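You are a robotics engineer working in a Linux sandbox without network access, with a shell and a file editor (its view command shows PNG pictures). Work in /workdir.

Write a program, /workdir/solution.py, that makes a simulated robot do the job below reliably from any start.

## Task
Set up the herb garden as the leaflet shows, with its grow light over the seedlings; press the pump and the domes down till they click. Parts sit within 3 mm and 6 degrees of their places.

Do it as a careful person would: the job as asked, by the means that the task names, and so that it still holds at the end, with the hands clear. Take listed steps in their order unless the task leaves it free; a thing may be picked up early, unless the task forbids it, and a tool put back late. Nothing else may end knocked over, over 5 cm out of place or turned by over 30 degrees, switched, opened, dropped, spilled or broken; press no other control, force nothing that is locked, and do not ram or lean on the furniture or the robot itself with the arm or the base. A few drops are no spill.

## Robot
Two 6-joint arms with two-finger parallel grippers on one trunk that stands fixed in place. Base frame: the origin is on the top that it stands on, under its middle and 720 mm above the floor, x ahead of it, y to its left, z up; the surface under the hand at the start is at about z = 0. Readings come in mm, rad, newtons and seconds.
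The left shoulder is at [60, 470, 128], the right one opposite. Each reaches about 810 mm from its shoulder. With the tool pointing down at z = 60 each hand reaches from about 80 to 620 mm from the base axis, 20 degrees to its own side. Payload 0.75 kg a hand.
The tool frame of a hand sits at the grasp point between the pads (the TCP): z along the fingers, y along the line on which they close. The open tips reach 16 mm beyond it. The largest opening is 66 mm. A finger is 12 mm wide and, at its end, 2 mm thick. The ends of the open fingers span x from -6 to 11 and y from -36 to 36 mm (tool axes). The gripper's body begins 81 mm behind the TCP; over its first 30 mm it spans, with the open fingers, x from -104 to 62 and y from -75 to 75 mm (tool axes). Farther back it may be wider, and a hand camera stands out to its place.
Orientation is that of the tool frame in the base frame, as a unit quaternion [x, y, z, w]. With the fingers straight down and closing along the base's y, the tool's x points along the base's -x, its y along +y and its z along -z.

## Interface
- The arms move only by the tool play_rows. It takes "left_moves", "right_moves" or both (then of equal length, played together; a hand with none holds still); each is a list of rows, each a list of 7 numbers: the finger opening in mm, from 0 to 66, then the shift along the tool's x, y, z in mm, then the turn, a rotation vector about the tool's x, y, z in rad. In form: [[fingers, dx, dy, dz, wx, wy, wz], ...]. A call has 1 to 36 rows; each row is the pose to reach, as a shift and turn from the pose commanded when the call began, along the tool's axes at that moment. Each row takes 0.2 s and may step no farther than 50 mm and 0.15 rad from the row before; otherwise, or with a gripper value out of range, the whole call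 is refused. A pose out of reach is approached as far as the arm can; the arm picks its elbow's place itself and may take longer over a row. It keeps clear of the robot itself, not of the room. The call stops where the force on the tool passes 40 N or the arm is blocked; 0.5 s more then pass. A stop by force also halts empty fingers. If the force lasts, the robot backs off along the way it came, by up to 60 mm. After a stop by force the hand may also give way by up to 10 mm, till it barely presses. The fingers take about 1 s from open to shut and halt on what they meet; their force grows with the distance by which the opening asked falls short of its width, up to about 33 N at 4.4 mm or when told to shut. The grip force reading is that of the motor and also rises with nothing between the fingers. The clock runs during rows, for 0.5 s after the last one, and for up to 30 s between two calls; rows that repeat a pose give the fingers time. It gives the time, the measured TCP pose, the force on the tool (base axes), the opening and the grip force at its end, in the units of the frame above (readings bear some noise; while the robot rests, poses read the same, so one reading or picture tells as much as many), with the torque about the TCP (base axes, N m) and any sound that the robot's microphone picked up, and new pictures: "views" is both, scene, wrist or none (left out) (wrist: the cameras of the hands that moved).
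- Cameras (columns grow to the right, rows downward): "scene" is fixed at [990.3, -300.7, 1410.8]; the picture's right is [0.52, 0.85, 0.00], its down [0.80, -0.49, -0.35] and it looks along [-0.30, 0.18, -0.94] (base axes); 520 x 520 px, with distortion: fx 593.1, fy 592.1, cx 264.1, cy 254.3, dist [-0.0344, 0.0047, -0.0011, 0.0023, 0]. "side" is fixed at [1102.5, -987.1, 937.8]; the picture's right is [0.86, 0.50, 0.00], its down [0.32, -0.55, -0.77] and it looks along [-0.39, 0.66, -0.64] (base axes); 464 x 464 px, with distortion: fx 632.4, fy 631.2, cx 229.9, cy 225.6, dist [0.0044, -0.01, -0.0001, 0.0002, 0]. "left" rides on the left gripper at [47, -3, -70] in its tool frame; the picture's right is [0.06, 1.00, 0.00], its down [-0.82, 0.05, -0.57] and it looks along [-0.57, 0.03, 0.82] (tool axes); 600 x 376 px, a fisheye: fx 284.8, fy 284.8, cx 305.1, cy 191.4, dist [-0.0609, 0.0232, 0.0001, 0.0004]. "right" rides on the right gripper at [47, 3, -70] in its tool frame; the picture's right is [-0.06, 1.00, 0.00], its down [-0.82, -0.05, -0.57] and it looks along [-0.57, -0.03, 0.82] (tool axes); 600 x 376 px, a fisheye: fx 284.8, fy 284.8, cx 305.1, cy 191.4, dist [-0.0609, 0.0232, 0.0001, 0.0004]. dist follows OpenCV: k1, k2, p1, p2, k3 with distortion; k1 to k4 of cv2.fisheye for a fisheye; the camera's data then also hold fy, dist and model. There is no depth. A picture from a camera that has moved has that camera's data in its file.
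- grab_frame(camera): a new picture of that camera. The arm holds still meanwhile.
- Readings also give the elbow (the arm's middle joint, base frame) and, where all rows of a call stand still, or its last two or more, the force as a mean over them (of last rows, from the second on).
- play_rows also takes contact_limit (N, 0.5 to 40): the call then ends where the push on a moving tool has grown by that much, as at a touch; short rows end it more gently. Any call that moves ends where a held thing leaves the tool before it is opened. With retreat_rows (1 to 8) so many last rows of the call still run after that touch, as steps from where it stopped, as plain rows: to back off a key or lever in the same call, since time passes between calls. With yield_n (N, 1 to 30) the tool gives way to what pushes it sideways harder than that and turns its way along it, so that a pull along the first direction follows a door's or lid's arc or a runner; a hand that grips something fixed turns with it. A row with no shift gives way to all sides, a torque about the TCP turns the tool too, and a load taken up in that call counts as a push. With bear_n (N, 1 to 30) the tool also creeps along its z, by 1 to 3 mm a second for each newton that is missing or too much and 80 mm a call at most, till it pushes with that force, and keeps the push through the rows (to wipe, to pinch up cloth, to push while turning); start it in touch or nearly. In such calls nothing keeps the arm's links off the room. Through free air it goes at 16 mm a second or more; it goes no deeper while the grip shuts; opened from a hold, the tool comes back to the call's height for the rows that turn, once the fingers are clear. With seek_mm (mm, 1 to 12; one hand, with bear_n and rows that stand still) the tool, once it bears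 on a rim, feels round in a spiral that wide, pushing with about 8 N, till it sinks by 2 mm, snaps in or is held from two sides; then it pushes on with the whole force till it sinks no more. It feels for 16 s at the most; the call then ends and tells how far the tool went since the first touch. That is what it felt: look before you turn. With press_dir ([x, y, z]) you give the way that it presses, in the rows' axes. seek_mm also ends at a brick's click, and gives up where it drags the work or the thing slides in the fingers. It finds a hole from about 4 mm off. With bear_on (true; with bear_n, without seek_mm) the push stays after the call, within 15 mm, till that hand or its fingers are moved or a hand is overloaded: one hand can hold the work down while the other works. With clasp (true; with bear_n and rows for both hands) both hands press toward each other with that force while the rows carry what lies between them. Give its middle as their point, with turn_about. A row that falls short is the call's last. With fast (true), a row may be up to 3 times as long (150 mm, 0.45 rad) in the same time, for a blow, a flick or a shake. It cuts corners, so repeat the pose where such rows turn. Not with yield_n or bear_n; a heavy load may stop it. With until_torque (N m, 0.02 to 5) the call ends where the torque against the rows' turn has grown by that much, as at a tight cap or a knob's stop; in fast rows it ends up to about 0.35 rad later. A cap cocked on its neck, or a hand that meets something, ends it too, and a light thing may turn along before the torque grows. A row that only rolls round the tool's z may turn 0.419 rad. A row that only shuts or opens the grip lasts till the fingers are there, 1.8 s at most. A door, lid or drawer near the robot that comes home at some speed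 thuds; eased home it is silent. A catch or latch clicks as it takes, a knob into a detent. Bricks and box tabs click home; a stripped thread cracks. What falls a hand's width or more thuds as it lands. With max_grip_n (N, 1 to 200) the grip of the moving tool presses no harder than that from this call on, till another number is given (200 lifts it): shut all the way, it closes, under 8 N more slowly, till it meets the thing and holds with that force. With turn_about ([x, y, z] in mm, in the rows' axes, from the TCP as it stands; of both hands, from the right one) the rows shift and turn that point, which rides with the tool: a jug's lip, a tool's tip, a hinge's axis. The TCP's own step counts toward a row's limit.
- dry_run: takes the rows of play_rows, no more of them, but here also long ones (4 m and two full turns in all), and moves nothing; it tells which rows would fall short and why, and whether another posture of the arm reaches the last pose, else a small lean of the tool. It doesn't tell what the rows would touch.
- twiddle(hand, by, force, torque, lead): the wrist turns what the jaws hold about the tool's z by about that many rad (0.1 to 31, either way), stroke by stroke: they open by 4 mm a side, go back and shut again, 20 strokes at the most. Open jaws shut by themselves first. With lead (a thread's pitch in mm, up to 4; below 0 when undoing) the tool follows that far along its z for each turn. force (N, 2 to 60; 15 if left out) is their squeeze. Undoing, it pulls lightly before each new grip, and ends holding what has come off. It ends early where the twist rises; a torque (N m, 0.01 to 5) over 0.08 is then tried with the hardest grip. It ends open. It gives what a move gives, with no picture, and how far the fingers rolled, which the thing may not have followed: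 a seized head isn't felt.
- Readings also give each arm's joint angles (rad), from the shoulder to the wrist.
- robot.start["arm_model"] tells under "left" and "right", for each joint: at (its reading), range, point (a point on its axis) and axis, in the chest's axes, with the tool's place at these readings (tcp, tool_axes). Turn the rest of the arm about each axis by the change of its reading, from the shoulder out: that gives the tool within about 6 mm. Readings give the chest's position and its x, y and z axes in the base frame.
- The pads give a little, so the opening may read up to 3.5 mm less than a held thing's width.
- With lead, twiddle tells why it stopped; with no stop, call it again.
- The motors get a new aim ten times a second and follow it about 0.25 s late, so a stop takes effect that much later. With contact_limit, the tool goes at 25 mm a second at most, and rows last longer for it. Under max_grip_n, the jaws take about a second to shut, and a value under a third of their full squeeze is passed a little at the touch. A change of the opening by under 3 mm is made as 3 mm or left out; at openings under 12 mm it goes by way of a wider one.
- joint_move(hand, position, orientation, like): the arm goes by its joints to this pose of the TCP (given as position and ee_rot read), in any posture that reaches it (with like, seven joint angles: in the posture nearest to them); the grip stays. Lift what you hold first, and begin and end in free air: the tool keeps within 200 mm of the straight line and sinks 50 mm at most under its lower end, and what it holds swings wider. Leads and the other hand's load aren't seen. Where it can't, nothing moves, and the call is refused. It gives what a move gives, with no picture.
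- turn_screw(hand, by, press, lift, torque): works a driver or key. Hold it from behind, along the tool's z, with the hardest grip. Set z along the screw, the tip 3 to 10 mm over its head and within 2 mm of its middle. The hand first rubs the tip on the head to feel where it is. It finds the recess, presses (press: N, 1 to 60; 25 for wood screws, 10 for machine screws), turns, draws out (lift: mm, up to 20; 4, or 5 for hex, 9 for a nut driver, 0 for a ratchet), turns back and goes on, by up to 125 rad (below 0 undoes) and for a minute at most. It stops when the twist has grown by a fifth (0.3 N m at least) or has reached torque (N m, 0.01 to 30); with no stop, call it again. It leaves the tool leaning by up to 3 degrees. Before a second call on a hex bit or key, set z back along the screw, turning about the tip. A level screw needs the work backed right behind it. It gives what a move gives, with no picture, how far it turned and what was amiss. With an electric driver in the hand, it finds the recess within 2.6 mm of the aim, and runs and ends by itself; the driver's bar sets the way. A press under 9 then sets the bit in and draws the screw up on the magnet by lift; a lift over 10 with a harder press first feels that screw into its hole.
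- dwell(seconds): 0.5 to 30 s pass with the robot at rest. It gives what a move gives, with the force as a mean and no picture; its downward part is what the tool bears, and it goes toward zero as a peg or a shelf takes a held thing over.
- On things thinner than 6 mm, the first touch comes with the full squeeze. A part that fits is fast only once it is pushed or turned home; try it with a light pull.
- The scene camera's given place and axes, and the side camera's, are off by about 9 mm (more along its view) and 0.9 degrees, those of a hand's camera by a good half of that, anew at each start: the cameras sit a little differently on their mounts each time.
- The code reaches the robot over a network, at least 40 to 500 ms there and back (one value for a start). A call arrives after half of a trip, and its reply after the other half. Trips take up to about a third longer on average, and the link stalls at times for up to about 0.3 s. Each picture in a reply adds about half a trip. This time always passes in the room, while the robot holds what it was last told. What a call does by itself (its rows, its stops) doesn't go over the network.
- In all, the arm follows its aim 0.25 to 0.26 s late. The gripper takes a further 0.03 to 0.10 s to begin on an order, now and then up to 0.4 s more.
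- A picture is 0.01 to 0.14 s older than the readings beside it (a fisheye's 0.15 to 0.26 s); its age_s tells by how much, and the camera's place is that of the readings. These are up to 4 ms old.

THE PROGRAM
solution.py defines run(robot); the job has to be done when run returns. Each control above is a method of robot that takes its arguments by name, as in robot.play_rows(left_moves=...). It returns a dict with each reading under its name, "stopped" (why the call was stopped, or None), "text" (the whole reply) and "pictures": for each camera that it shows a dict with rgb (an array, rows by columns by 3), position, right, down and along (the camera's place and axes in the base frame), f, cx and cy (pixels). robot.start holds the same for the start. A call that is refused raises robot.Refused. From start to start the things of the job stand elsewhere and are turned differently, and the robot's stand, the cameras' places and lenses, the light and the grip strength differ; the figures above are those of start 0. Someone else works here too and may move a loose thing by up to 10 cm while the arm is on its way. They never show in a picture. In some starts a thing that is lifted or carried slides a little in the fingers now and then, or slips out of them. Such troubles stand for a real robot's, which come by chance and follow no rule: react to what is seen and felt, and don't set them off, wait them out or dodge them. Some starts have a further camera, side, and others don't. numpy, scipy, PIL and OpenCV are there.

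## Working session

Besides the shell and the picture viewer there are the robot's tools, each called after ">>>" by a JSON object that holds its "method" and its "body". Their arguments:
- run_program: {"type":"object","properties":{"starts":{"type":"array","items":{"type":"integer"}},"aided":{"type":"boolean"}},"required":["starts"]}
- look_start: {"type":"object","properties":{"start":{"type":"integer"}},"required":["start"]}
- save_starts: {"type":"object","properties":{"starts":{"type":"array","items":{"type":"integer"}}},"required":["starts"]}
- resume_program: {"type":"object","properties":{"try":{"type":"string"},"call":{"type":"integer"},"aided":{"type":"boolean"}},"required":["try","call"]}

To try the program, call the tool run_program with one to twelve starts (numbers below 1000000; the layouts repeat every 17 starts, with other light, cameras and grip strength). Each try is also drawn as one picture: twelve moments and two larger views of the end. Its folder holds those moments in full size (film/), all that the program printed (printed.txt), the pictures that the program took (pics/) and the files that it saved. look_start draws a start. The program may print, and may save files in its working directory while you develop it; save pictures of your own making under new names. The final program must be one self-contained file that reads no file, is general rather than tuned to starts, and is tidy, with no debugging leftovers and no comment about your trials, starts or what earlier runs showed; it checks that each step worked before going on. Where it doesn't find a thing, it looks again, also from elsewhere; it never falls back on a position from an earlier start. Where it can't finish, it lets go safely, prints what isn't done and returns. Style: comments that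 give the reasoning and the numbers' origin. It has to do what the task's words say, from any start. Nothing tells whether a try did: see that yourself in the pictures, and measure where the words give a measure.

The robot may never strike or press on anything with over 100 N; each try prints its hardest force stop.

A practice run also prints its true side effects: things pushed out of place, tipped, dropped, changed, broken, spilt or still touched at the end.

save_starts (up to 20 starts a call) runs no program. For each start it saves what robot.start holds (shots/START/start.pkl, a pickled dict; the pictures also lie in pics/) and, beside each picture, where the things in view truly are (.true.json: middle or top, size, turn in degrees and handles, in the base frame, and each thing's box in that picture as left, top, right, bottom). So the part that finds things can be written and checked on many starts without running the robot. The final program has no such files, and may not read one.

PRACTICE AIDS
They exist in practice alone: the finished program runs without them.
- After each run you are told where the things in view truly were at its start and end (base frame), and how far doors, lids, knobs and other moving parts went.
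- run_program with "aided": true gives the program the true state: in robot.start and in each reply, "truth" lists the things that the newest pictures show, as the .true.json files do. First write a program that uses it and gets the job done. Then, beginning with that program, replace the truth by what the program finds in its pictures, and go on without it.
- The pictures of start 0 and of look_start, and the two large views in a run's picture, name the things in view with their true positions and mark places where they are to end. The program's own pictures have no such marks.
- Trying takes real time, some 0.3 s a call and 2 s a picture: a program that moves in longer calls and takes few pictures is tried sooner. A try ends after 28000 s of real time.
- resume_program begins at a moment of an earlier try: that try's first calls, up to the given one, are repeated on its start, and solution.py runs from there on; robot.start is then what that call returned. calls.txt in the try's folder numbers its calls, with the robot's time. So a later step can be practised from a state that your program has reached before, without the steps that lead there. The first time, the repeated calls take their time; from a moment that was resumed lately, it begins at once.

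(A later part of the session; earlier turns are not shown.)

```bash
cd /workdir && cat src/55* src/80*
```

```text
# ------------------------------------------------------------------- parts
# The sizes are measured from close-up pictures. A part's origin is the middle of its underside as
# it stands in the garden. The tank's x runs from the light's socket toward the float's tube.

RIM, FLOOR, DECK_TOP = 85.0, 6.0, 80.0
SOCKET, TUBE = np.array([-138.5, 0, 0]), np.array([102.8, -32.9, 0])
HOLES = (-68.0, 0.0, 68.0)
LEAFLET_LEAN = 0.55


def tank_shape(closed):
    shape = Shape().box((-122, -55, 0), (122, 55, 2), "white")
    shape.walls(0 * Z, (121.4, 54), (124.8, 57.5), RIM, "white", 7)
    shape.walls(SOCKET, (10.25, 10.25), (14, 14), RIM, "white", 3.5)
    shape.box(SOCKET + [-14, -14, 0], SOCKET + [14, 14, RIM - 8], "white", rounding=0.9, spacing=5.1)
    if closed:
        return shape.box((-120, -53, DECK_TOP - 4), (120, 53, DECK_TOP), "mint")
    shape.walls(FLOOR * Z, (21.15, 16.15), (24.3, 19.3), 6, "mint", 3.5, foot=True)
    return shape.revolved([(14.2, FLOOR), (14.2, 28)], "red", TUBE[:2]).round_hole(TUBE + 28 * Z, 11.8, 1, "red")


def deck_shape():
    shape = Shape().box((-120.3, -53.3, 0), (120.3, 53.3, 3.7), "mint", spacing=7)
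    for height, face in ((0, -1), (3.7, 1)):
        shape.round_hole(TUBE + height * Z, 5.6, face, "mint")
        for x in HOLES:
            shape.round_hole(np.array([x, 0, height]), 24.4, face, "mint")
    for x in (111, -111):
        shape.box((x - 2.9, -13.5, 3.7), (x + 2.9, 13.5, 21.8), "mint", rounding=0.9, spacing=3.9, pitch=5)
    return shape


def leaflet_shape():
    """The sheet leans back on its stand; the origin is the middle of its foot."""
    back = unit([-LEAFLET_LEAN, 0, 1])
    face, top = np.cross(Y, back), back * 265 / back[2]
    shape = Shape().solid(np.array([corner + y * Y for corner in (0 * X, top, top * [1, 0, 0]) for y in (-210, 210)]), "paper")
    shape.edge(np.outer(np.arange(-200, 201, 10), Y), Y, face, -Z, "paper")
    for sign in (1, -1):
        shape.edge(np.outer(np.arange(10, 300, 10), back) + sign * 210 * Y, back, face, -face + sign * 0.01 * Y, "paper")
    return shape


SHAPES = {
    "tank": tank_shape(False),
    "closed tank": tank_shape(True),
    "deck": deck_shape(),
    "leaflet": leaflet_shape(),
    "pump": Shape().box((-20, -15, 0), (20, 15, 23.3), "dark", rounding=2.5, spacing=2.9, pitch=5)
                   .revolved([(4.2, 23.3), (4.2, 31)], "blue"),
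    "float": Shape().revolved([(10.65, 0), (10.65, 17.2)], "white", rounding=1.5)
                    .revolved([(3.85, 17.2), (3.85, 105)], "red", rounding=2.5),
    "pot": Shape().revolved([(16, 0), (23.3, 40)], "dark").revolved([(27.5, 40), (27.5, 43)], "dark")
                  .revolved([(23.2, 43), (23.2, 55)], "dark").round_hole(55 * Z, 20.3, 1, "dark"),
    "seedling": Shape().revolved([(12.9, 0), (19.1, 39), (19.1, 56)], "peat", rounding=1)
                       .revolved([(6, 60), (16, 67), (14, 75)], "leaf", rings=[], outline=False),
    "dome": Shape().revolved([(26.5, 0), (26.5, 30), (18.3, 47.4), (10, 50)], "glass", rings=[0, 1, 2])
                   .revolved([(6.8, 50), (6.8, 61.5)], "mint", rounding=1),
    "light": Shape().box((-9, -9, 0), (9, 9, 197), "metal", spacing=6.1)
                    .box((-8.5, -8.4, 197), (228.5, 8.4, 213), "white", rounding=1.5, spacing=6.1),
}
ROUND = ("float", "pot", "seedling", "dome")

# The ways in which each thing can rest on the table, the usual ones first.
ON_SIDE, OVER = rot_x(-90 * DEG), rot_x(180 * DEG)
RESTS = {
    "tank": [np.eye(3)], "closed tank": [np.eye(3)], "deck": [np.eye(3)], "leaflet": [np.eye(3)],
    "pump": [np.eye(3), ON_SIDE, rot_y(90 * DEG), rot_x(153 * DEG)],
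    "float": [np.eye(3), rot_y(94.5 * DEG)],
    "pot": [np.eye(3), rot_y(76 * DEG), OVER],
    "seedling": [np.eye(3), rot_y(81 * DEG)],
    "dome": [np.eye(3), rot_y(90 * DEG), rot_y(115 * DEG)],
    "light": [ON_SIDE, ON_SIDE.T],
}


def resting(kind, axes, place):
    """The pose in which a thing, so turned, has its middle over a place and its lowest point at its height."""
    corners = SHAPES[kind].corners @ axes.T
    middle = (corners.min(0) + corners.max(0)) / 2
    return pose(place - np.r_[middle[:2], corners[:, 2].min()], axes)


@functools.cache
def hand_shape(opening, whole=True):
    """The two fingers; if whole, also the rail, the camera, the bracket opposite to it and the wrist."""
    shape = Shape()
    sections = ((16, (-4, 9), (0, 2)), (0, (-9, 12), (0.5, 8)), (-42, (-25, 23), (4, 26)),
                (-55, (-30, 28), (5, 27)), (-80, (-24, 24), (5, 27)))
    for sign in (1, -1):
        shape.solid(np.array([[x, sign * (opening / 2 + y), z] for z, xs, ys in sections for x in xs for y in ys]), pitch=7)
    if whole:
        shape.box((-30, -77, -100), (30, 77, -79), pitch=12).box((30, -22, -111), (62, 22, -70), pitch=12)
        shape.box((-104, -27, -150), (-30, 27, -90), pitch=18).box((-35, -32, -220), (35, 32, -100), pitch=24)
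    return shape


LINK = Shape().box((-35, -38, -25), (35, 38, 310), pitch=100)       # the forearm, or the upper arm

# Where a part is taken: the point between the pads, the line on which they close, the width there,
# how far the fingertips go beyond that point, and a cost that puts the better grips first.
GRIPS = {
    "pump": [((0, 0, z), axis, width, depth, cost + more) for z, depth, cost in ((18, 8, 0), (18, 4, 0.4), (8, 4, 0.8))
             for axis, width, more in ((Y, 30, 0), (X, 40, 0.2))],
    "float": [((0, 0, 96), Y, 7.7, 8, 0), ((0, 0, 70), Y, 7.7, 6, 0.3), ((0, 0, 10), Y, 21, 4, 0.6)],
    "deck": [((x, 0, 14), X, 5.6, depth, (7 - depth) / 8) for x in (111, -111) for depth in (7, 3.5)],
    "pot": [((0, 0, 41.5), Y, 55, 6, 0)],
    "seedling": [((0, 0, 48), Y, 38.2, 6, 0)],
    "dome": [((0, 0, 57), Y, 13.6, depth, (5 - depth) / 8) for depth in (5, 2.5)] + [((0, 0, 22), Y, 53, 6, 2)],
    "light": [(site, axis, 17, depth, (10 - depth) / 12) for depth in (10, 4.5) for site, axes in
              [((x, 0, 205), (Y, Z)) for x in (30, 60, 90, 130)] + [((0, 0, z), (X, Y)) for z in (80, 115, 145, 175)] for axis in axes],
    "tank": [((x, y, RIM - 6), Y, 3.5, 6, abs(x) / 40) for x in (-40, -10, 20) for y in (55.7, -55.7)],
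}
BALANCE = {"light": np.array([55.0, 0, 150]), "deck": np.zeros(3)}      # the long parts' centres of weight

# For each part: its height in the tank's frame, and the squeeze (N), which is light for the plants and the thin pots.
LEVEL = {"pump": FLOOR, "float": FLOOR, "deck": 76, "pot": 40, "seedling": 43, "dome": 83, "light": 29.5}
SQUEEZE = {"pump": 200, "float": 20, "deck": 200, "pot": 10, "seedling": 5, "dome": 200, "light": 200, "tank": 200}
# The heights over its place at which a part meets a mouth that it has to enter: the deck first meets the
# float's stem and then the rim. From the height CLEAR, a dome also clears the leaves.
MOUTHS = {"pump": (6,), "float": (22,), "deck": (35, 9), "pot": (40,), "seedling": (52,), "dome": (12,), "light": (55.5,)}
CLEAR = {kind: mouths[0] + 12 for kind, mouths in MOUTHS.items()} | {"dome": 45}
# The deck's top and the pot's brim, in the frame of the part that goes in: fingers stay above them.
GUARD = {"pot": 40, "seedling": 52}


# ------------------------------------------------------- looking at the table

STOCK = {"leaflet": 1, "tank": 1, "deck": 1, "light": 1, "pot": 3, "pump": 1, "float": 1, "dome": 3, "seedling": 3}
TABLE_LOW, TABLE_HIGH = np.array([150, -660]), np.array([720, 660])     # as far as the arms could work
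COARSE, FINE = (8, 6, 4, 3, 2, 1.5, 1.2), (4, 3, 2, 1.5, 1.2)           # how far the rounds of a fit seek

# Postures of the right arm for the first look round; the left arm mirrors them. They turn every joint
# widely, for the calibration, and keep the hand 170 mm up, over all that lies on the table. Each gives
# waist angle, reach and height of the hand, heading of its lean off the waist, lean and roll.
ROUND_TRIP = [(0, 380, 240, 0, 10, 0), (-5, 520, 200, 0, 25, 0), (-8, 470, 270, 0, 25, 120), (-12, 330, 270, 0, 5, 165),
              (12, 430, 300, 0, 20, 150), (25, 560, 230, 35, 35, 60), (30, 590, 260, 0, 45, 160), (48, 500, 280, 0, 30, 130),
              (45, 600, 260, 0, 55, 0), (35, 430, 220, -40, 15, -50), (42, 520, 210, 0, 10, -100), (20, 500, 190, -55, 30, -150),
              (45, 380, 260, 0, 5, -150), (28, 330, 330, 0, 45, 0), (8, 450, 260, 50, 40, 100), (20, 360, 200, 0, -10, 150),
              (15, 300, 270, 0, -10, 0)]


def round_trip_posture(side, waist, reach, height, heading, lean, roll):
    waist, heading, roll = np.array([waist, heading, roll]) * (DEG if side == "right" else -DEG)
    place = SHOULDER[side] * [1, 1, 0] + [reach * np.cos(waist), reach * np.sin(waist), height]
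    return joints_for(side, pose(place, hand_axes(waist + heading, lean * DEG, roll - heading)))


def right_edge(views, height):
    """The y of the table's right end: the line on which the pictures agree that wood and floor meet."""
    xs, ys = np.r_[170:320:10, 600:680:10], np.arange(-700, -440, 2.0)
    points = np.stack([*np.meshgrid(xs, ys, indexing="ij"), np.full((len(xs), len(ys)), height)], -1)
    steps, counts = np.zeros((len(ys) - 4, 3)), np.full(len(ys) - 4, 20.0)
    for view in views:
        pixels = view.project(points)
        seen = in_picture(view, points) & (sample(free_pixels(view), pixels) > 0) & (norm(points - view.place) < 600)
        tint = sample(tints(view), pixels)
        seen = seen[:, 4:] & seen[:, :-4]
        steps += (np.clip((tint[:, 4:] - tint[:, :-4]) * [1, 1, 0.3], -0.1, 0.1) * seen[..., None]).sum(0)
        counts += seen.sum(0)
    return ys[2 + (norm(steps) / counts).argmax()]


def block(kind, low, high):
    """A space to keep out of."""
    return Thing(kind, np.eye(4), Shape().box(low, high, pitch=500))


def some_points(thing):
    return apply(thing.pose, thing.shape.skin[::len(thing.shape.skin) // 24 + 1])


def verdict(thing, least=0.42):
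    """Whether the last fit found the thing, in the newest picture too; None if the pictures show too little of
    its place. Glass has a faint outline."""
    if thing.shown < 15:
        return None
    return bool(min(thing.support, thing.supports[-1] + 0.1) > least * (0.8 if thing.kind == "dome" else 1))


class Watcher(Bench):
    """Moves the arms through free air, and keeps what is known of the table true."""

    def __init__(self, robot):
        super().__init__(robot)
        self.garden = []            # the tank and the parts that are in it
        self.first_place = None     # where the tank stood when it was first seen

    @property
    def tank(self):
        return self.garden[0]

    @property
    def scenery(self):
        """What stands still and can be seen."""
        return [thing for thing in self.things if thing.kind in STOCK and not self.holder(thing)]

    def holder(self, part):
        return next((arm for arm in self.arms.values() if arm.held is part), None)

    @contextlib.contextmanager
    def keeping_off(self, blocks):
        self.things += blocks
        try:
            yield
        finally:
            self.things = [thing for thing in self.things if thing not in blocks]

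    def go(self, arm, goal):
        if np.isnan(goal).any():
            raise Trouble(f"a place is out of the {arm.side} arm's reach")
        path = self.route(arm, goal)
        if path is None and not self.other(arm).held:
            self.park(self.other(arm))
            path = self.route(arm, goal)
        if path is None:
            raise Trouble(f"no free way for the {arm.side} arm")
        if path:
            arm.follow(path)

    def park(self, arm):
        """Take an arm out of the other one's way."""
        goal = round_trip_posture(arm.side, 5, 330, 270, 0, 10, np.clip(arm.q[5] / DEG, -120, 120) * (1 if arm.side == "right" else -1))
        if np.abs(goal - arm.q)[:5].max() > 0.05:
            path = self.route(arm, goal)
            if path is None:
                raise Trouble(f"the {arm.side} arm can't get clear")
            arm.follow(path)

    def look(self, arm):
        view = View(arm.side, self.robot.grab_frame(camera=arm.side)["pictures"][arm.side])
        view.q = arm.reading
        view.cover = [Thing("fingers", arm.tool, hand_shape(round(arm.opening), False)), *self.other(arm).pieces()]
        view.cover += [Thing(thing.kind, thing.pose, original=thing) for thing in self.things if self.holder(thing)]
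        arm.locate(view)
        return view

    def take_stand(self, arm, subject, points, distance, earlier, steep):
        """Go where the camera sees a subject's points from a new side, further off if need be; tells whether there was a way."""
        for stretch in (1, 1.5):
            for goal in itertools.islice(self.vantages(arm, subject, points, distance * stretch, earlier, steep), 3):
                path = self.route(arm, goal)
                if path:
                    arm.follow(path)
                    return True
        return False

    def study(self, arm, subject, points, distance, count, earlier=(), steep=0.6):
        """The earlier views and so many more of a subject's points, as far as there is a way."""
        views = list(earlier)
        for _ in range(count):
            if self.take_stand(arm, subject, points, distance, views, steep):
                views.append(self.look(arm))
        return views

    def look_round(self, shuffle):
        """Pictures of the whole table from the free hands; with shuffle, from other places than before."""
        views = []
        for arm in self.arms.values():
            if arm.held:
                continue
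            for stop in ROUND_TRIP:
                stop = stop + shuffle * self.random.uniform([-6, -40, 0, -15, -12, -25], [6, 40, 30, 15, 8, 25])
                goal = round_trip_posture(arm.side, *stop)
                path = np.isfinite(strain(goal)) and self.arm_gaps(arm, [goal])[0] > MARGIN and self.route(arm, goal)
                if path:
                    arm.follow(path)
                    views.append(self.look(arm))
            self.park(arm)
        return views

    def calibrate(self, views):
        mounts = {side: arm.mount for side, arm in self.arms.items()}
        errors = adjust(views, [features(view, free_pixels(view)) for view in views], mounts)
        for side, arm in self.arms.items():
            own = [view for view in views if view.name == side]
            arm.errors, arm.cast = errors[side], colour_cast(own)
            for view in own:
                arm.locate(view)
                view.cache.clear()

    def survey(self):
        """Calibrate the arms and find everything on the table."""
        # Until then the arms keep over a slab as high as the parts, and off the places where leaflet and chair can be.
        self.things = [block("unknown", *corners) for corners in (
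            ((150, -700, 0), (720, 700, 125)), ((0, -350, 0), (190, 350, 270)), ((270, -1000, 0), (365, -490, 165)))]
        for arm in self.arms.values():
            self.park(arm)
        views = []
        for attempt in range(3):
            views = views[-34:] + self.look_round(shuffle=attempt > 0)
            self.calibrate(views)
            volume, found = Volume(views, TABLE_LOW, TABLE_HIGH, BOARD / 2), []
            for kind, count in STOCK.items():
                for _ in range(count):
                    thing = search(kind, volume, found)
                    if thing:
                        found.append(thing)
                        volume.take_out(thing)
            missing = [kind for kind, count in STOCK.items() if sum(thing.kind == kind for thing in found) < count]
            if not missing:
                break
        else:
            raise Trouble("can't find: " + ", ".join(missing))
        self.garden = [thing for thing in found if thing.kind == "tank"]
        self.table, self.first_place = self.tank.pose[2, 3], self.tank.centre
        # The back of a chair stands against the table's right end.
        edge = min(right_edge(views, self.table), min(thing.corners[:, 1].min() for thing in found))
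        self.things = found + [block("chair", (275, -1100, -50), (362, edge + 8, 165))]

    def refit(self, thing, views, reaches=COARSE):
        """Fit a thing to new pictures, the tank with all that is in it, and give the verdict. If they don't bear it out,
        nothing changes."""
        group = self.garden if thing is self.tank else [thing]
        before = [member.pose for member in group]
        tilt = {"tank": 0.3, "deck": 2, "light": 2}.get(thing.kind, 6)
        lean = np.cross(thing.pose[:3, 2], Z)
        if thing.kind in ROUND and thing.pose[2, 2] > np.cos(5 * DEG):       # what nearly stands upright most likely does
            thing.pose, tilt = pose(thing.centre) @ pose(axes=turn(lean)) @ pose(-thing.centre) @ thing.pose, 1.5
        fit([Freedom(group, pose(thing.centre), [tilt, tilt, 5, 4, 4, 3])], views, self.scenery, reaches)
        if verdict(thing):
            set_way_round(thing, views, self.scenery)
            return True
        for member, frame in zip(group, before):
            member.pose = frame
        return verdict(thing)

    def inspect(self, arm, thing):
        """Measure a thing with the camera of the arm that is to work on it, since the two arms disagree by some
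        millimetres. Whatever has gone from its place, there or close by, is sought. Gives the views."""
        views = self.study(arm, thing, some_points(thing), 110 + 0.6 * thing.radius, 2)
        if not self.refit(thing, views):
            views = self.study(arm, thing, some_points(thing), 150 + 0.6 * thing.radius, 1, views)
            found = self.refit(thing, views)
            if found is None or (self.holder(thing) and not found):
                raise Trouble(f"the {thing.kind} can't be seen well")
            if not found:
                self.find_again(thing)
                raise Trouble(f"the {thing.kind} was not where it had been")
        for other in self.scenery:
            if other is not thing and other.kind in LEVEL and other not in self.garden and norm(other.centre - thing.centre) < 160 + other.radius:
                shown = presence(other, views, self.scenery)
                if shown is not None and shown < 0.25:
                    self.find_again(other)
        return views

    def find_again(self, thing):
        """Seek a thing that was moved or has fallen: round its last place, then further off, then all over the table."""
        group = self.garden if thing is self.tank else [thing]
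        kind = "closed tank" if any(member.kind == "deck" for member in group[1:]) else thing.kind
        place, views = np.r_[thing.centre[:2], self.table + 20], []
        self.things = [other for other in self.things if other not in group]
        # Meanwhile the arms keep out of where it may be: 100 mm round, as far as another worker would move it.
        half = (thing.high - thing.low).max() / 2 + 100
        top = self.table + 25 + (max(member.corners[:, 2].max() for member in group) if thing is self.tank else min(thing.high[2], 105))
        try:
            with self.keeping_off([block("unknown", place - [half, half, 20], np.r_[place[:2] + half, top])]):
                for reach in (half + 30, half + 200, 1000):
                    if reach < 1000:
                        arm = min(self.arms.values(), key=lambda arm: norm(SHOULDER[arm.side] - place) + 300 * bool(arm.held))
                        if not self.other(arm).held:
                            self.park(self.other(arm))
                        ring = place + 0.4 * reach * np.array([X, Y, -X, -Y, 0 * X])
                        views = self.study(arm, thing, ring, 190 + 0.3 * reach, 4, views, steep=0.4)
                    else:
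                        views += self.look_round(shuffle=True)
                    spaces = [(np.maximum(place[:2] - reach, TABLE_LOW), np.minimum(place[:2] + reach, TABLE_HIGH), BOARD / 2)]
                    if thing is not self.tank:      # it may also lie on the garden
                        spaces.append((self.tank.corners.min(0)[:2] - 40, self.tank.corners.max(0)[:2] + 40, DECK_TOP))
                    for low, high, base in spaces:
                        volume = Volume(views, low, high, self.table + base)
                        for other in self.scenery:
                            volume.take_out(other)
                        found = search(kind, volume, self.scenery, thing.pose if reach < 1000 else None)
                        if found:
                            move = found.pose @ inverse(thing.pose)
                            for member in group:
                                member.pose = move @ member.pose
                            return
        finally:
            self.things += group
        raise Lost(f"can't find the {thing.kind} again")
```

```bash
cd /workdir && cat src/40*; wc -l runs/028_start2039/calls.txt; ls runs/028_start2039/pics | wc -l; sed -n 440,600p runs/028_start2039/calls.txt | cut -c1-110
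```

```text
# -------------------------------------------------------------------- arms
# A joint is a spring with dry friction: it trails a moving command by a fixed angle, and inside
# that band it creeps toward the command. So each command leads its joint by the band, and comes
# back to the middle at the end. The bands and the sag are measured on this arm, in degrees.

BAND = np.array([0.12, 1.15, 0.45, 0.12, 0.25, 0.1]) * DEG
CREEP_ROWS = np.array([25, 100, 7, 10, 7, 15])                  # the creep's time constants, in rows
STIFFNESS = np.array([160.0, 240, 290, 60, 140, 16]) * 1000     # N mm / rad
OPEN = 66.0


def sag(q):
    """How far the arm's weight holds the joints off their command."""
    reach = UPPER_LENGTH * np.sin(q[1] + CRANK) + FOREARM * np.sin(q[1] + q[2])
    return np.array([0, 0.004 * (reach - 115), 0.45, 0, 0.03, 0]) * DEG


def line(start, goal, shift, angle=None):
    """Poses on the straight line after start, up to the goal, in steps of at most this shift and angle."""
    twist = twist_to(start, goal)
    count = int(np.ceil(max(norm(twist[3:]) / shift, norm(twist[:3]) / (angle or shift / 300), 1e-9)))
    return np.array([twisted(start, twist * k / count) for k in range(1, count + 1)])


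def arm_pieces(side, q, opening):
    """An arm's hand and links as things."""
    tool, points, axes = chain(side, q)
    links = [(points[0], unit(points[2] - points[0])), (points[2], axes[3])]
    return [Thing("hand", tool, hand_shape(round(opening)))] + [
        Thing("link", pose(start, np.c_[np.cross(axes[1], along), axes[1], along]), LINK) for start, along in links]


class Arm:
    """One arm. Its joints (q) and poses are the true ones, as far as it is calibrated."""

    def __init__(self, robot, side):
        self.robot, self.side = robot, side
        self.errors = np.zeros(12)
        self.cast = np.zeros(2)
        self.asked = OPEN
        self.held = None               # the thing in the hand, its pose in the tool's frame and its width
        self.in_hand = None
        self.gripped = None            # its pose in the tool's frame when the fingers closed
        self.width = 0.0
        self.clicks = 0                # how many were heard while this arm moved
        self.note(robot.start)
        self.mount = inverse(self.tool) @ View(side, robot.start["pictures"][side]).pose
        self.command = self.reading - sag(self.reading)

    def note(self, reply):
        axes = Rotation.from_quat(reply[self.side + "_ee_rot"]).as_matrix()
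        mirror = -1 if self.side == "left" else 1
        angles = np.delete(reply[self.side + "_joint angles"], 2) * [mirror, 1, 1, mirror, 1, mirror]
        # Pose and joint angles each bear their own noise, so their mean is the better reading.
        from_pose = joints_for(self.side, pose(reply[self.side + "_position"], axes))
        self.reading = np.where(np.abs(from_pose - angles) < DEG, (from_pose + angles) / 2, angles)
        self.opening = reply[self.side + "_width"]
        self.reply = reply
        if self.held:
            self.held.pose = self.tool @ self.in_hand

    @property
    def q(self):
        return self.reading + self.errors[:6]

    @property
    def tool(self):
        return forward(self.side, self.q)

    @property
    def camera(self):
        """The camera's pose in the tool's frame."""
        return twisted(self.mount, self.errors[6:])

    def pieces(self):
        return arm_pieces(self.side, self.q, self.opening)

    def locate(self, view):
        tool = forward(self.side, view.q + self.errors[:6])
        view.pose, view.cover[0].pose, view.cast = tool @ self.camera, tool, self.cast

    def send(self, commands, **options):
        """Play these joint commands as rows, within the limits for a row and for a call."""
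        if np.isnan(commands).any():
            raise Unreachable("a place is out of the arm's reach")
        poses = [forward(self.side, self.command)]
        for command in commands:
            poses += list(line(poses[-1], forward(self.side, command), 48, 0.144))
        self.command = commands[-1]
        for first in range(1, len(poses), 36):
            rows = [[float(value) for value in (self.asked, *row[:3, 3], *turn_of(row[:3, :3]))]
                    for row in inverse(poses[first - 1]) @ poses[first:first + 36]]
            try:
                self.note(self.robot.play_rows(**{self.side + "_moves": rows}, **options))
                stopped = self.reply["stopped"]
                self.clicks += bool(re.search("heard:.*(snap|click)", self.reply["text"]))
            except self.robot.Refused as refusal:
                stopped = f"a move was refused: {refusal}"
            if stopped:
                self.command = self.reading - sag(self.reading)
                raise Stopped(stopped)

    def follow(self, path, free=True):
        """Go through these joint angles, one for each row. In free air, what the arm then misses its
        goal by is a load or a slip in the books of its command, and is allowed for from then on."""
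        for part in np.array_split(np.asarray(path) - self.errors[:6], 1 + len(path) // 27):
            rest = part - np.array([sag(q) for q in part])
            speed = np.diff(np.vstack([self.reading, part]), axis=0)
            lead = np.clip(speed * CREEP_ROWS * len(part) / (len(part) + 1.5), -BAND, BAND)
            self.send([*(rest + lead), rest[-1] + lead[-1], rest[-1]])
            if free:
                miss = norm(twist_to(forward(self.side, self.reading), forward(self.side, part[-1]))[3:])
                self.command = self.command + (self.reading - part[-1]) * 3 / max(miss, 5)

    def straight(self, goal, step=12, free=True):
        path = joints_for(self.side, line(self.tool, goal, step))
        if np.isnan(path).any() or (path[:, 2] < CRANK + 0.12).any():
            raise Unreachable("a place is out of the arm's reach")
        self.follow(path, free)

    def rise(self, height):
        """Go up; straight, as far as the arm reaches."""
        try:
            self.straight(shifted(self.tool, height * Z), step=9)
        except Unreachable:
            self.follow(np.linspace(self.q, raised(self.side, self.q, height), int(abs(height) / 9) + 2)[1:])

    def settle(self, goal, within):
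        """Move to a pose and correct what the move left over. By chance each move lands some 0.7 mm aside and
        2 to 3 mm high or low, so the next one may well be worse; that is why less and less is asked."""
        for allowed in within * np.array([1, 1, 1, 1.3, 1.7, 2.2]):
            twist = twist_to(self.tool, goal)
            if norm(twist[3:] * [1, 1, 0.4]) < allowed and norm(twist[:3]) < allowed / 120:
                return
            self.straight(goal, step=9)
        if norm(twist_to(self.tool, goal)[3:]) > 6:
            raise Trouble("something is in the hand's way")

    def lower(self, goal, stage):
        """Go down to a pose by stages; stop, and tell so, where something holds the hand up. The arm
        gives about 2 mm a newton, so it then bears down with a few newtons."""
        for stop in line(self.tool, goal, stage):
            self.straight(stop, step=5, free=False)
            if self.tool[2, 3] - stop[2, 3] > 4:
                return False
        return True

    def push(self, q, point, force):
        """Stay at a posture and push with a force (a vector) at a point. Each joint's spring is wound up
        by its share of the force; a command that merely lies deeper would also shove sideways."""
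        _, points, axes = chain(self.side, q)
        reading = q - self.errors[:6]
        self.send([reading - sag(reading) + np.sum(axes * np.cross(point - points, force), 1) / STIFFNESS] * 4)

    def relax(self):
        """Stop bearing on anything, so that the hand doesn't jump when the fingers open."""
        self.send([self.reading - sag(self.reading)] * 2)

    def fingers(self, opening, **options):
        """Open or shut the fingers, and wait till they rest."""
        self.asked = float(np.clip(opening, 0, OPEN))
        for _ in range(4):
            before = self.opening
            self.send([self.command] * 2, **options)
            if min(abs(self.opening - before), abs(self.opening - self.asked) - 1) < 0.5:
                return

    def holds(self):
        """Whether the fingers stand as wide as what they should hold; the pads give up to 3.5 mm."""
        return self.width - min(5.5, 0.8 * self.width) < self.opening < self.width + 4
689 runs/028_start2039/calls.txt
408
440 838.8 s play_rows
441 838.9 s grab_frame
442 845.8 s play_rows
443 846.8 s play_rows
444 849.9 s play_rows
445 850.0 s grab_frame
446 854.2 s play_rows
447 854.3 s grab_frame
448 858.9 s play_rows
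449 863.3 s play_rows
450 863.5 s grab_frame
451 865.3 s play_rows
452 866.6 s play_rows
453 867.8 s play_rows
454 870.0 s play_rows
455 871.0 s play_rows
456 872.6 s play_rows
457 872.8 s grab_frame
458 877.8 s play_rows
459 882.4 s play_rows
460 882.5 s grab_frame
461 884.2 s play_rows
462 885.5 s play_rows
463 886.7 s play_rows
464 887.9 s play_rows
465 889.3 s play_rows
466 890.4 s play_rows
467 891.6 s play_rows
468 893.4 s play_rows
469 898.5 s play_rows
470 899.7 s play_rows
471 903.6 s play_rows
472 903.7 s grab_frame
473 907.2 s play_rows
474 907.3 s grab_frame
475 913.0 s play_rows
476 913.2 s grab_frame
477 914.7 s play_rows
478 916.5 s play_rows
479 917.7 s play_rows
480 919.9 s play_rows
481 920.9 s play_rows
482 922.5 s play_rows
483 922.7 s grab_frame
484 928.4 s play_rows
485 932.3 s play_rows
486 932.5 s grab_frame
487 932.7 s grab_frame
488 936.9 s play_rows
489 937.9 s play_rows
490 939.3 s play_rows
491 943.2 s play_rows
492 943.4 s grab_frame
493 943.6 s grab_frame
494 947.9 s play_rows
495 948.9 s play_rows
496 954.2 s play_rows
497 954.4 s grab_frame
498 956.0 s play_rows
499 957.4 s play_rows
500 958.8 s play_rows
501 960.0 s play_rows
502 961.6 s play_rows
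503 962.6 s play_rows
504 963.9 s play_rows
505 965.5 s play_rows
506 967.3 s play_rows
507 969.0 s play_rows
508 969.1 s grab_frame
509 973.7 s play_rows
510 973.8 s grab_frame
511 977.6 s play_rows
512 977.7 s grab_frame
513 979.2 s play_rows
514 981.1 s play_rows
515 982.4 s play_rows
516 983.8 s play_rows
517 986.0 s play_rows
518 987.0 s play_rows
519 988.6 s play_rows
520 988.8 s grab_frame
521 994.4 s play_rows
522 998.3 s play_rows
523 998.4 s grab_frame
524 998.7 s grab_frame
525 1002.9 s play_rows
526 1003.9 s play_rows
527 1005.4 s play_rows
528 1009.3 s play_rows
529 1009.4 s grab_frame
530 1009.7 s grab_frame
531 1013.9 s play_rows
532 1015.0 s play_rows
533 1020.3 s play_rows
534 1020.4 s grab_frame
535 1022.1 s play_rows
536 1023.3 s play_rows
537 1024.6 s play_rows
538 1025.8 s play_rows
539 1027.0 s play_rows
540 1028.4 s play_rows
541 1029.4 s play_rows
542 1030.9 s play_rows
543 1032.5 s play_rows
544 1034.3 s play_rows
545 1036.7 s play_rows
546 1036.8 s grab_frame
547 1041.3 s play_rows
548 1041.4 s grab_frame
549 1045.2 s play_rows
550 1045.3 s grab_frame
551 1046.6 s play_rows
552 1048.6 s play_rows
553 1049.8 s play_rows
554 1052.1 s play_rows
555 1053.1 s play_rows
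556 1054.7 s play_rows
557 1054.9 s grab_frame
558 1060.8 s play_rows
559 1064.7 s play_rows
560 1064.8 s grab_frame
561 1065.1 s grab_frame
562 1069.3 s play_rows
563 1070.4 s play_rows
564 1071.8 s play_rows
565 1075.8 s play_rows
566 1075.9 s grab_frame
567 1076.2 s grab_frame
568 1080.5 s play_rows
569 1081.5 s play_rows
570 1087.0 s play_rows
571 1087.2 s grab_frame
572 1088.9 s play_rows
573 1090.1 s play_rows
574 1091.3 s play_rows
575 1092.5 s play_rows
576 1093.7 s play_rows
577 1095.1 s play_rows
578 1096.1 s play_rows
579 1097.3 s play_rows
580 1099.0 s play_rows
581 1100.9 s play_rows
582 1103.4 s play_rows
583 1103.5 s grab_frame
584 1108.3 s play_rows
585 1108.4 s grab_frame
586 1112.2 s play_rows
587 1112.3 s grab_frame
588 1113.6 s play_rows
589 1114.8 s play_rows
590 1116.6 s play_rows
591 1118.0 s play_rows
592 1120.3 s play_rows
593 1121.3 s play_rows
594 1123.0 s play_rows
595 1123.0 s grab_frame
596 1128.7 s play_rows
597 1132.7 s play_rows
598 1132.8 s grab_frame
599 1133.1 s grab_frame
600 1137.4 s play_rows
```

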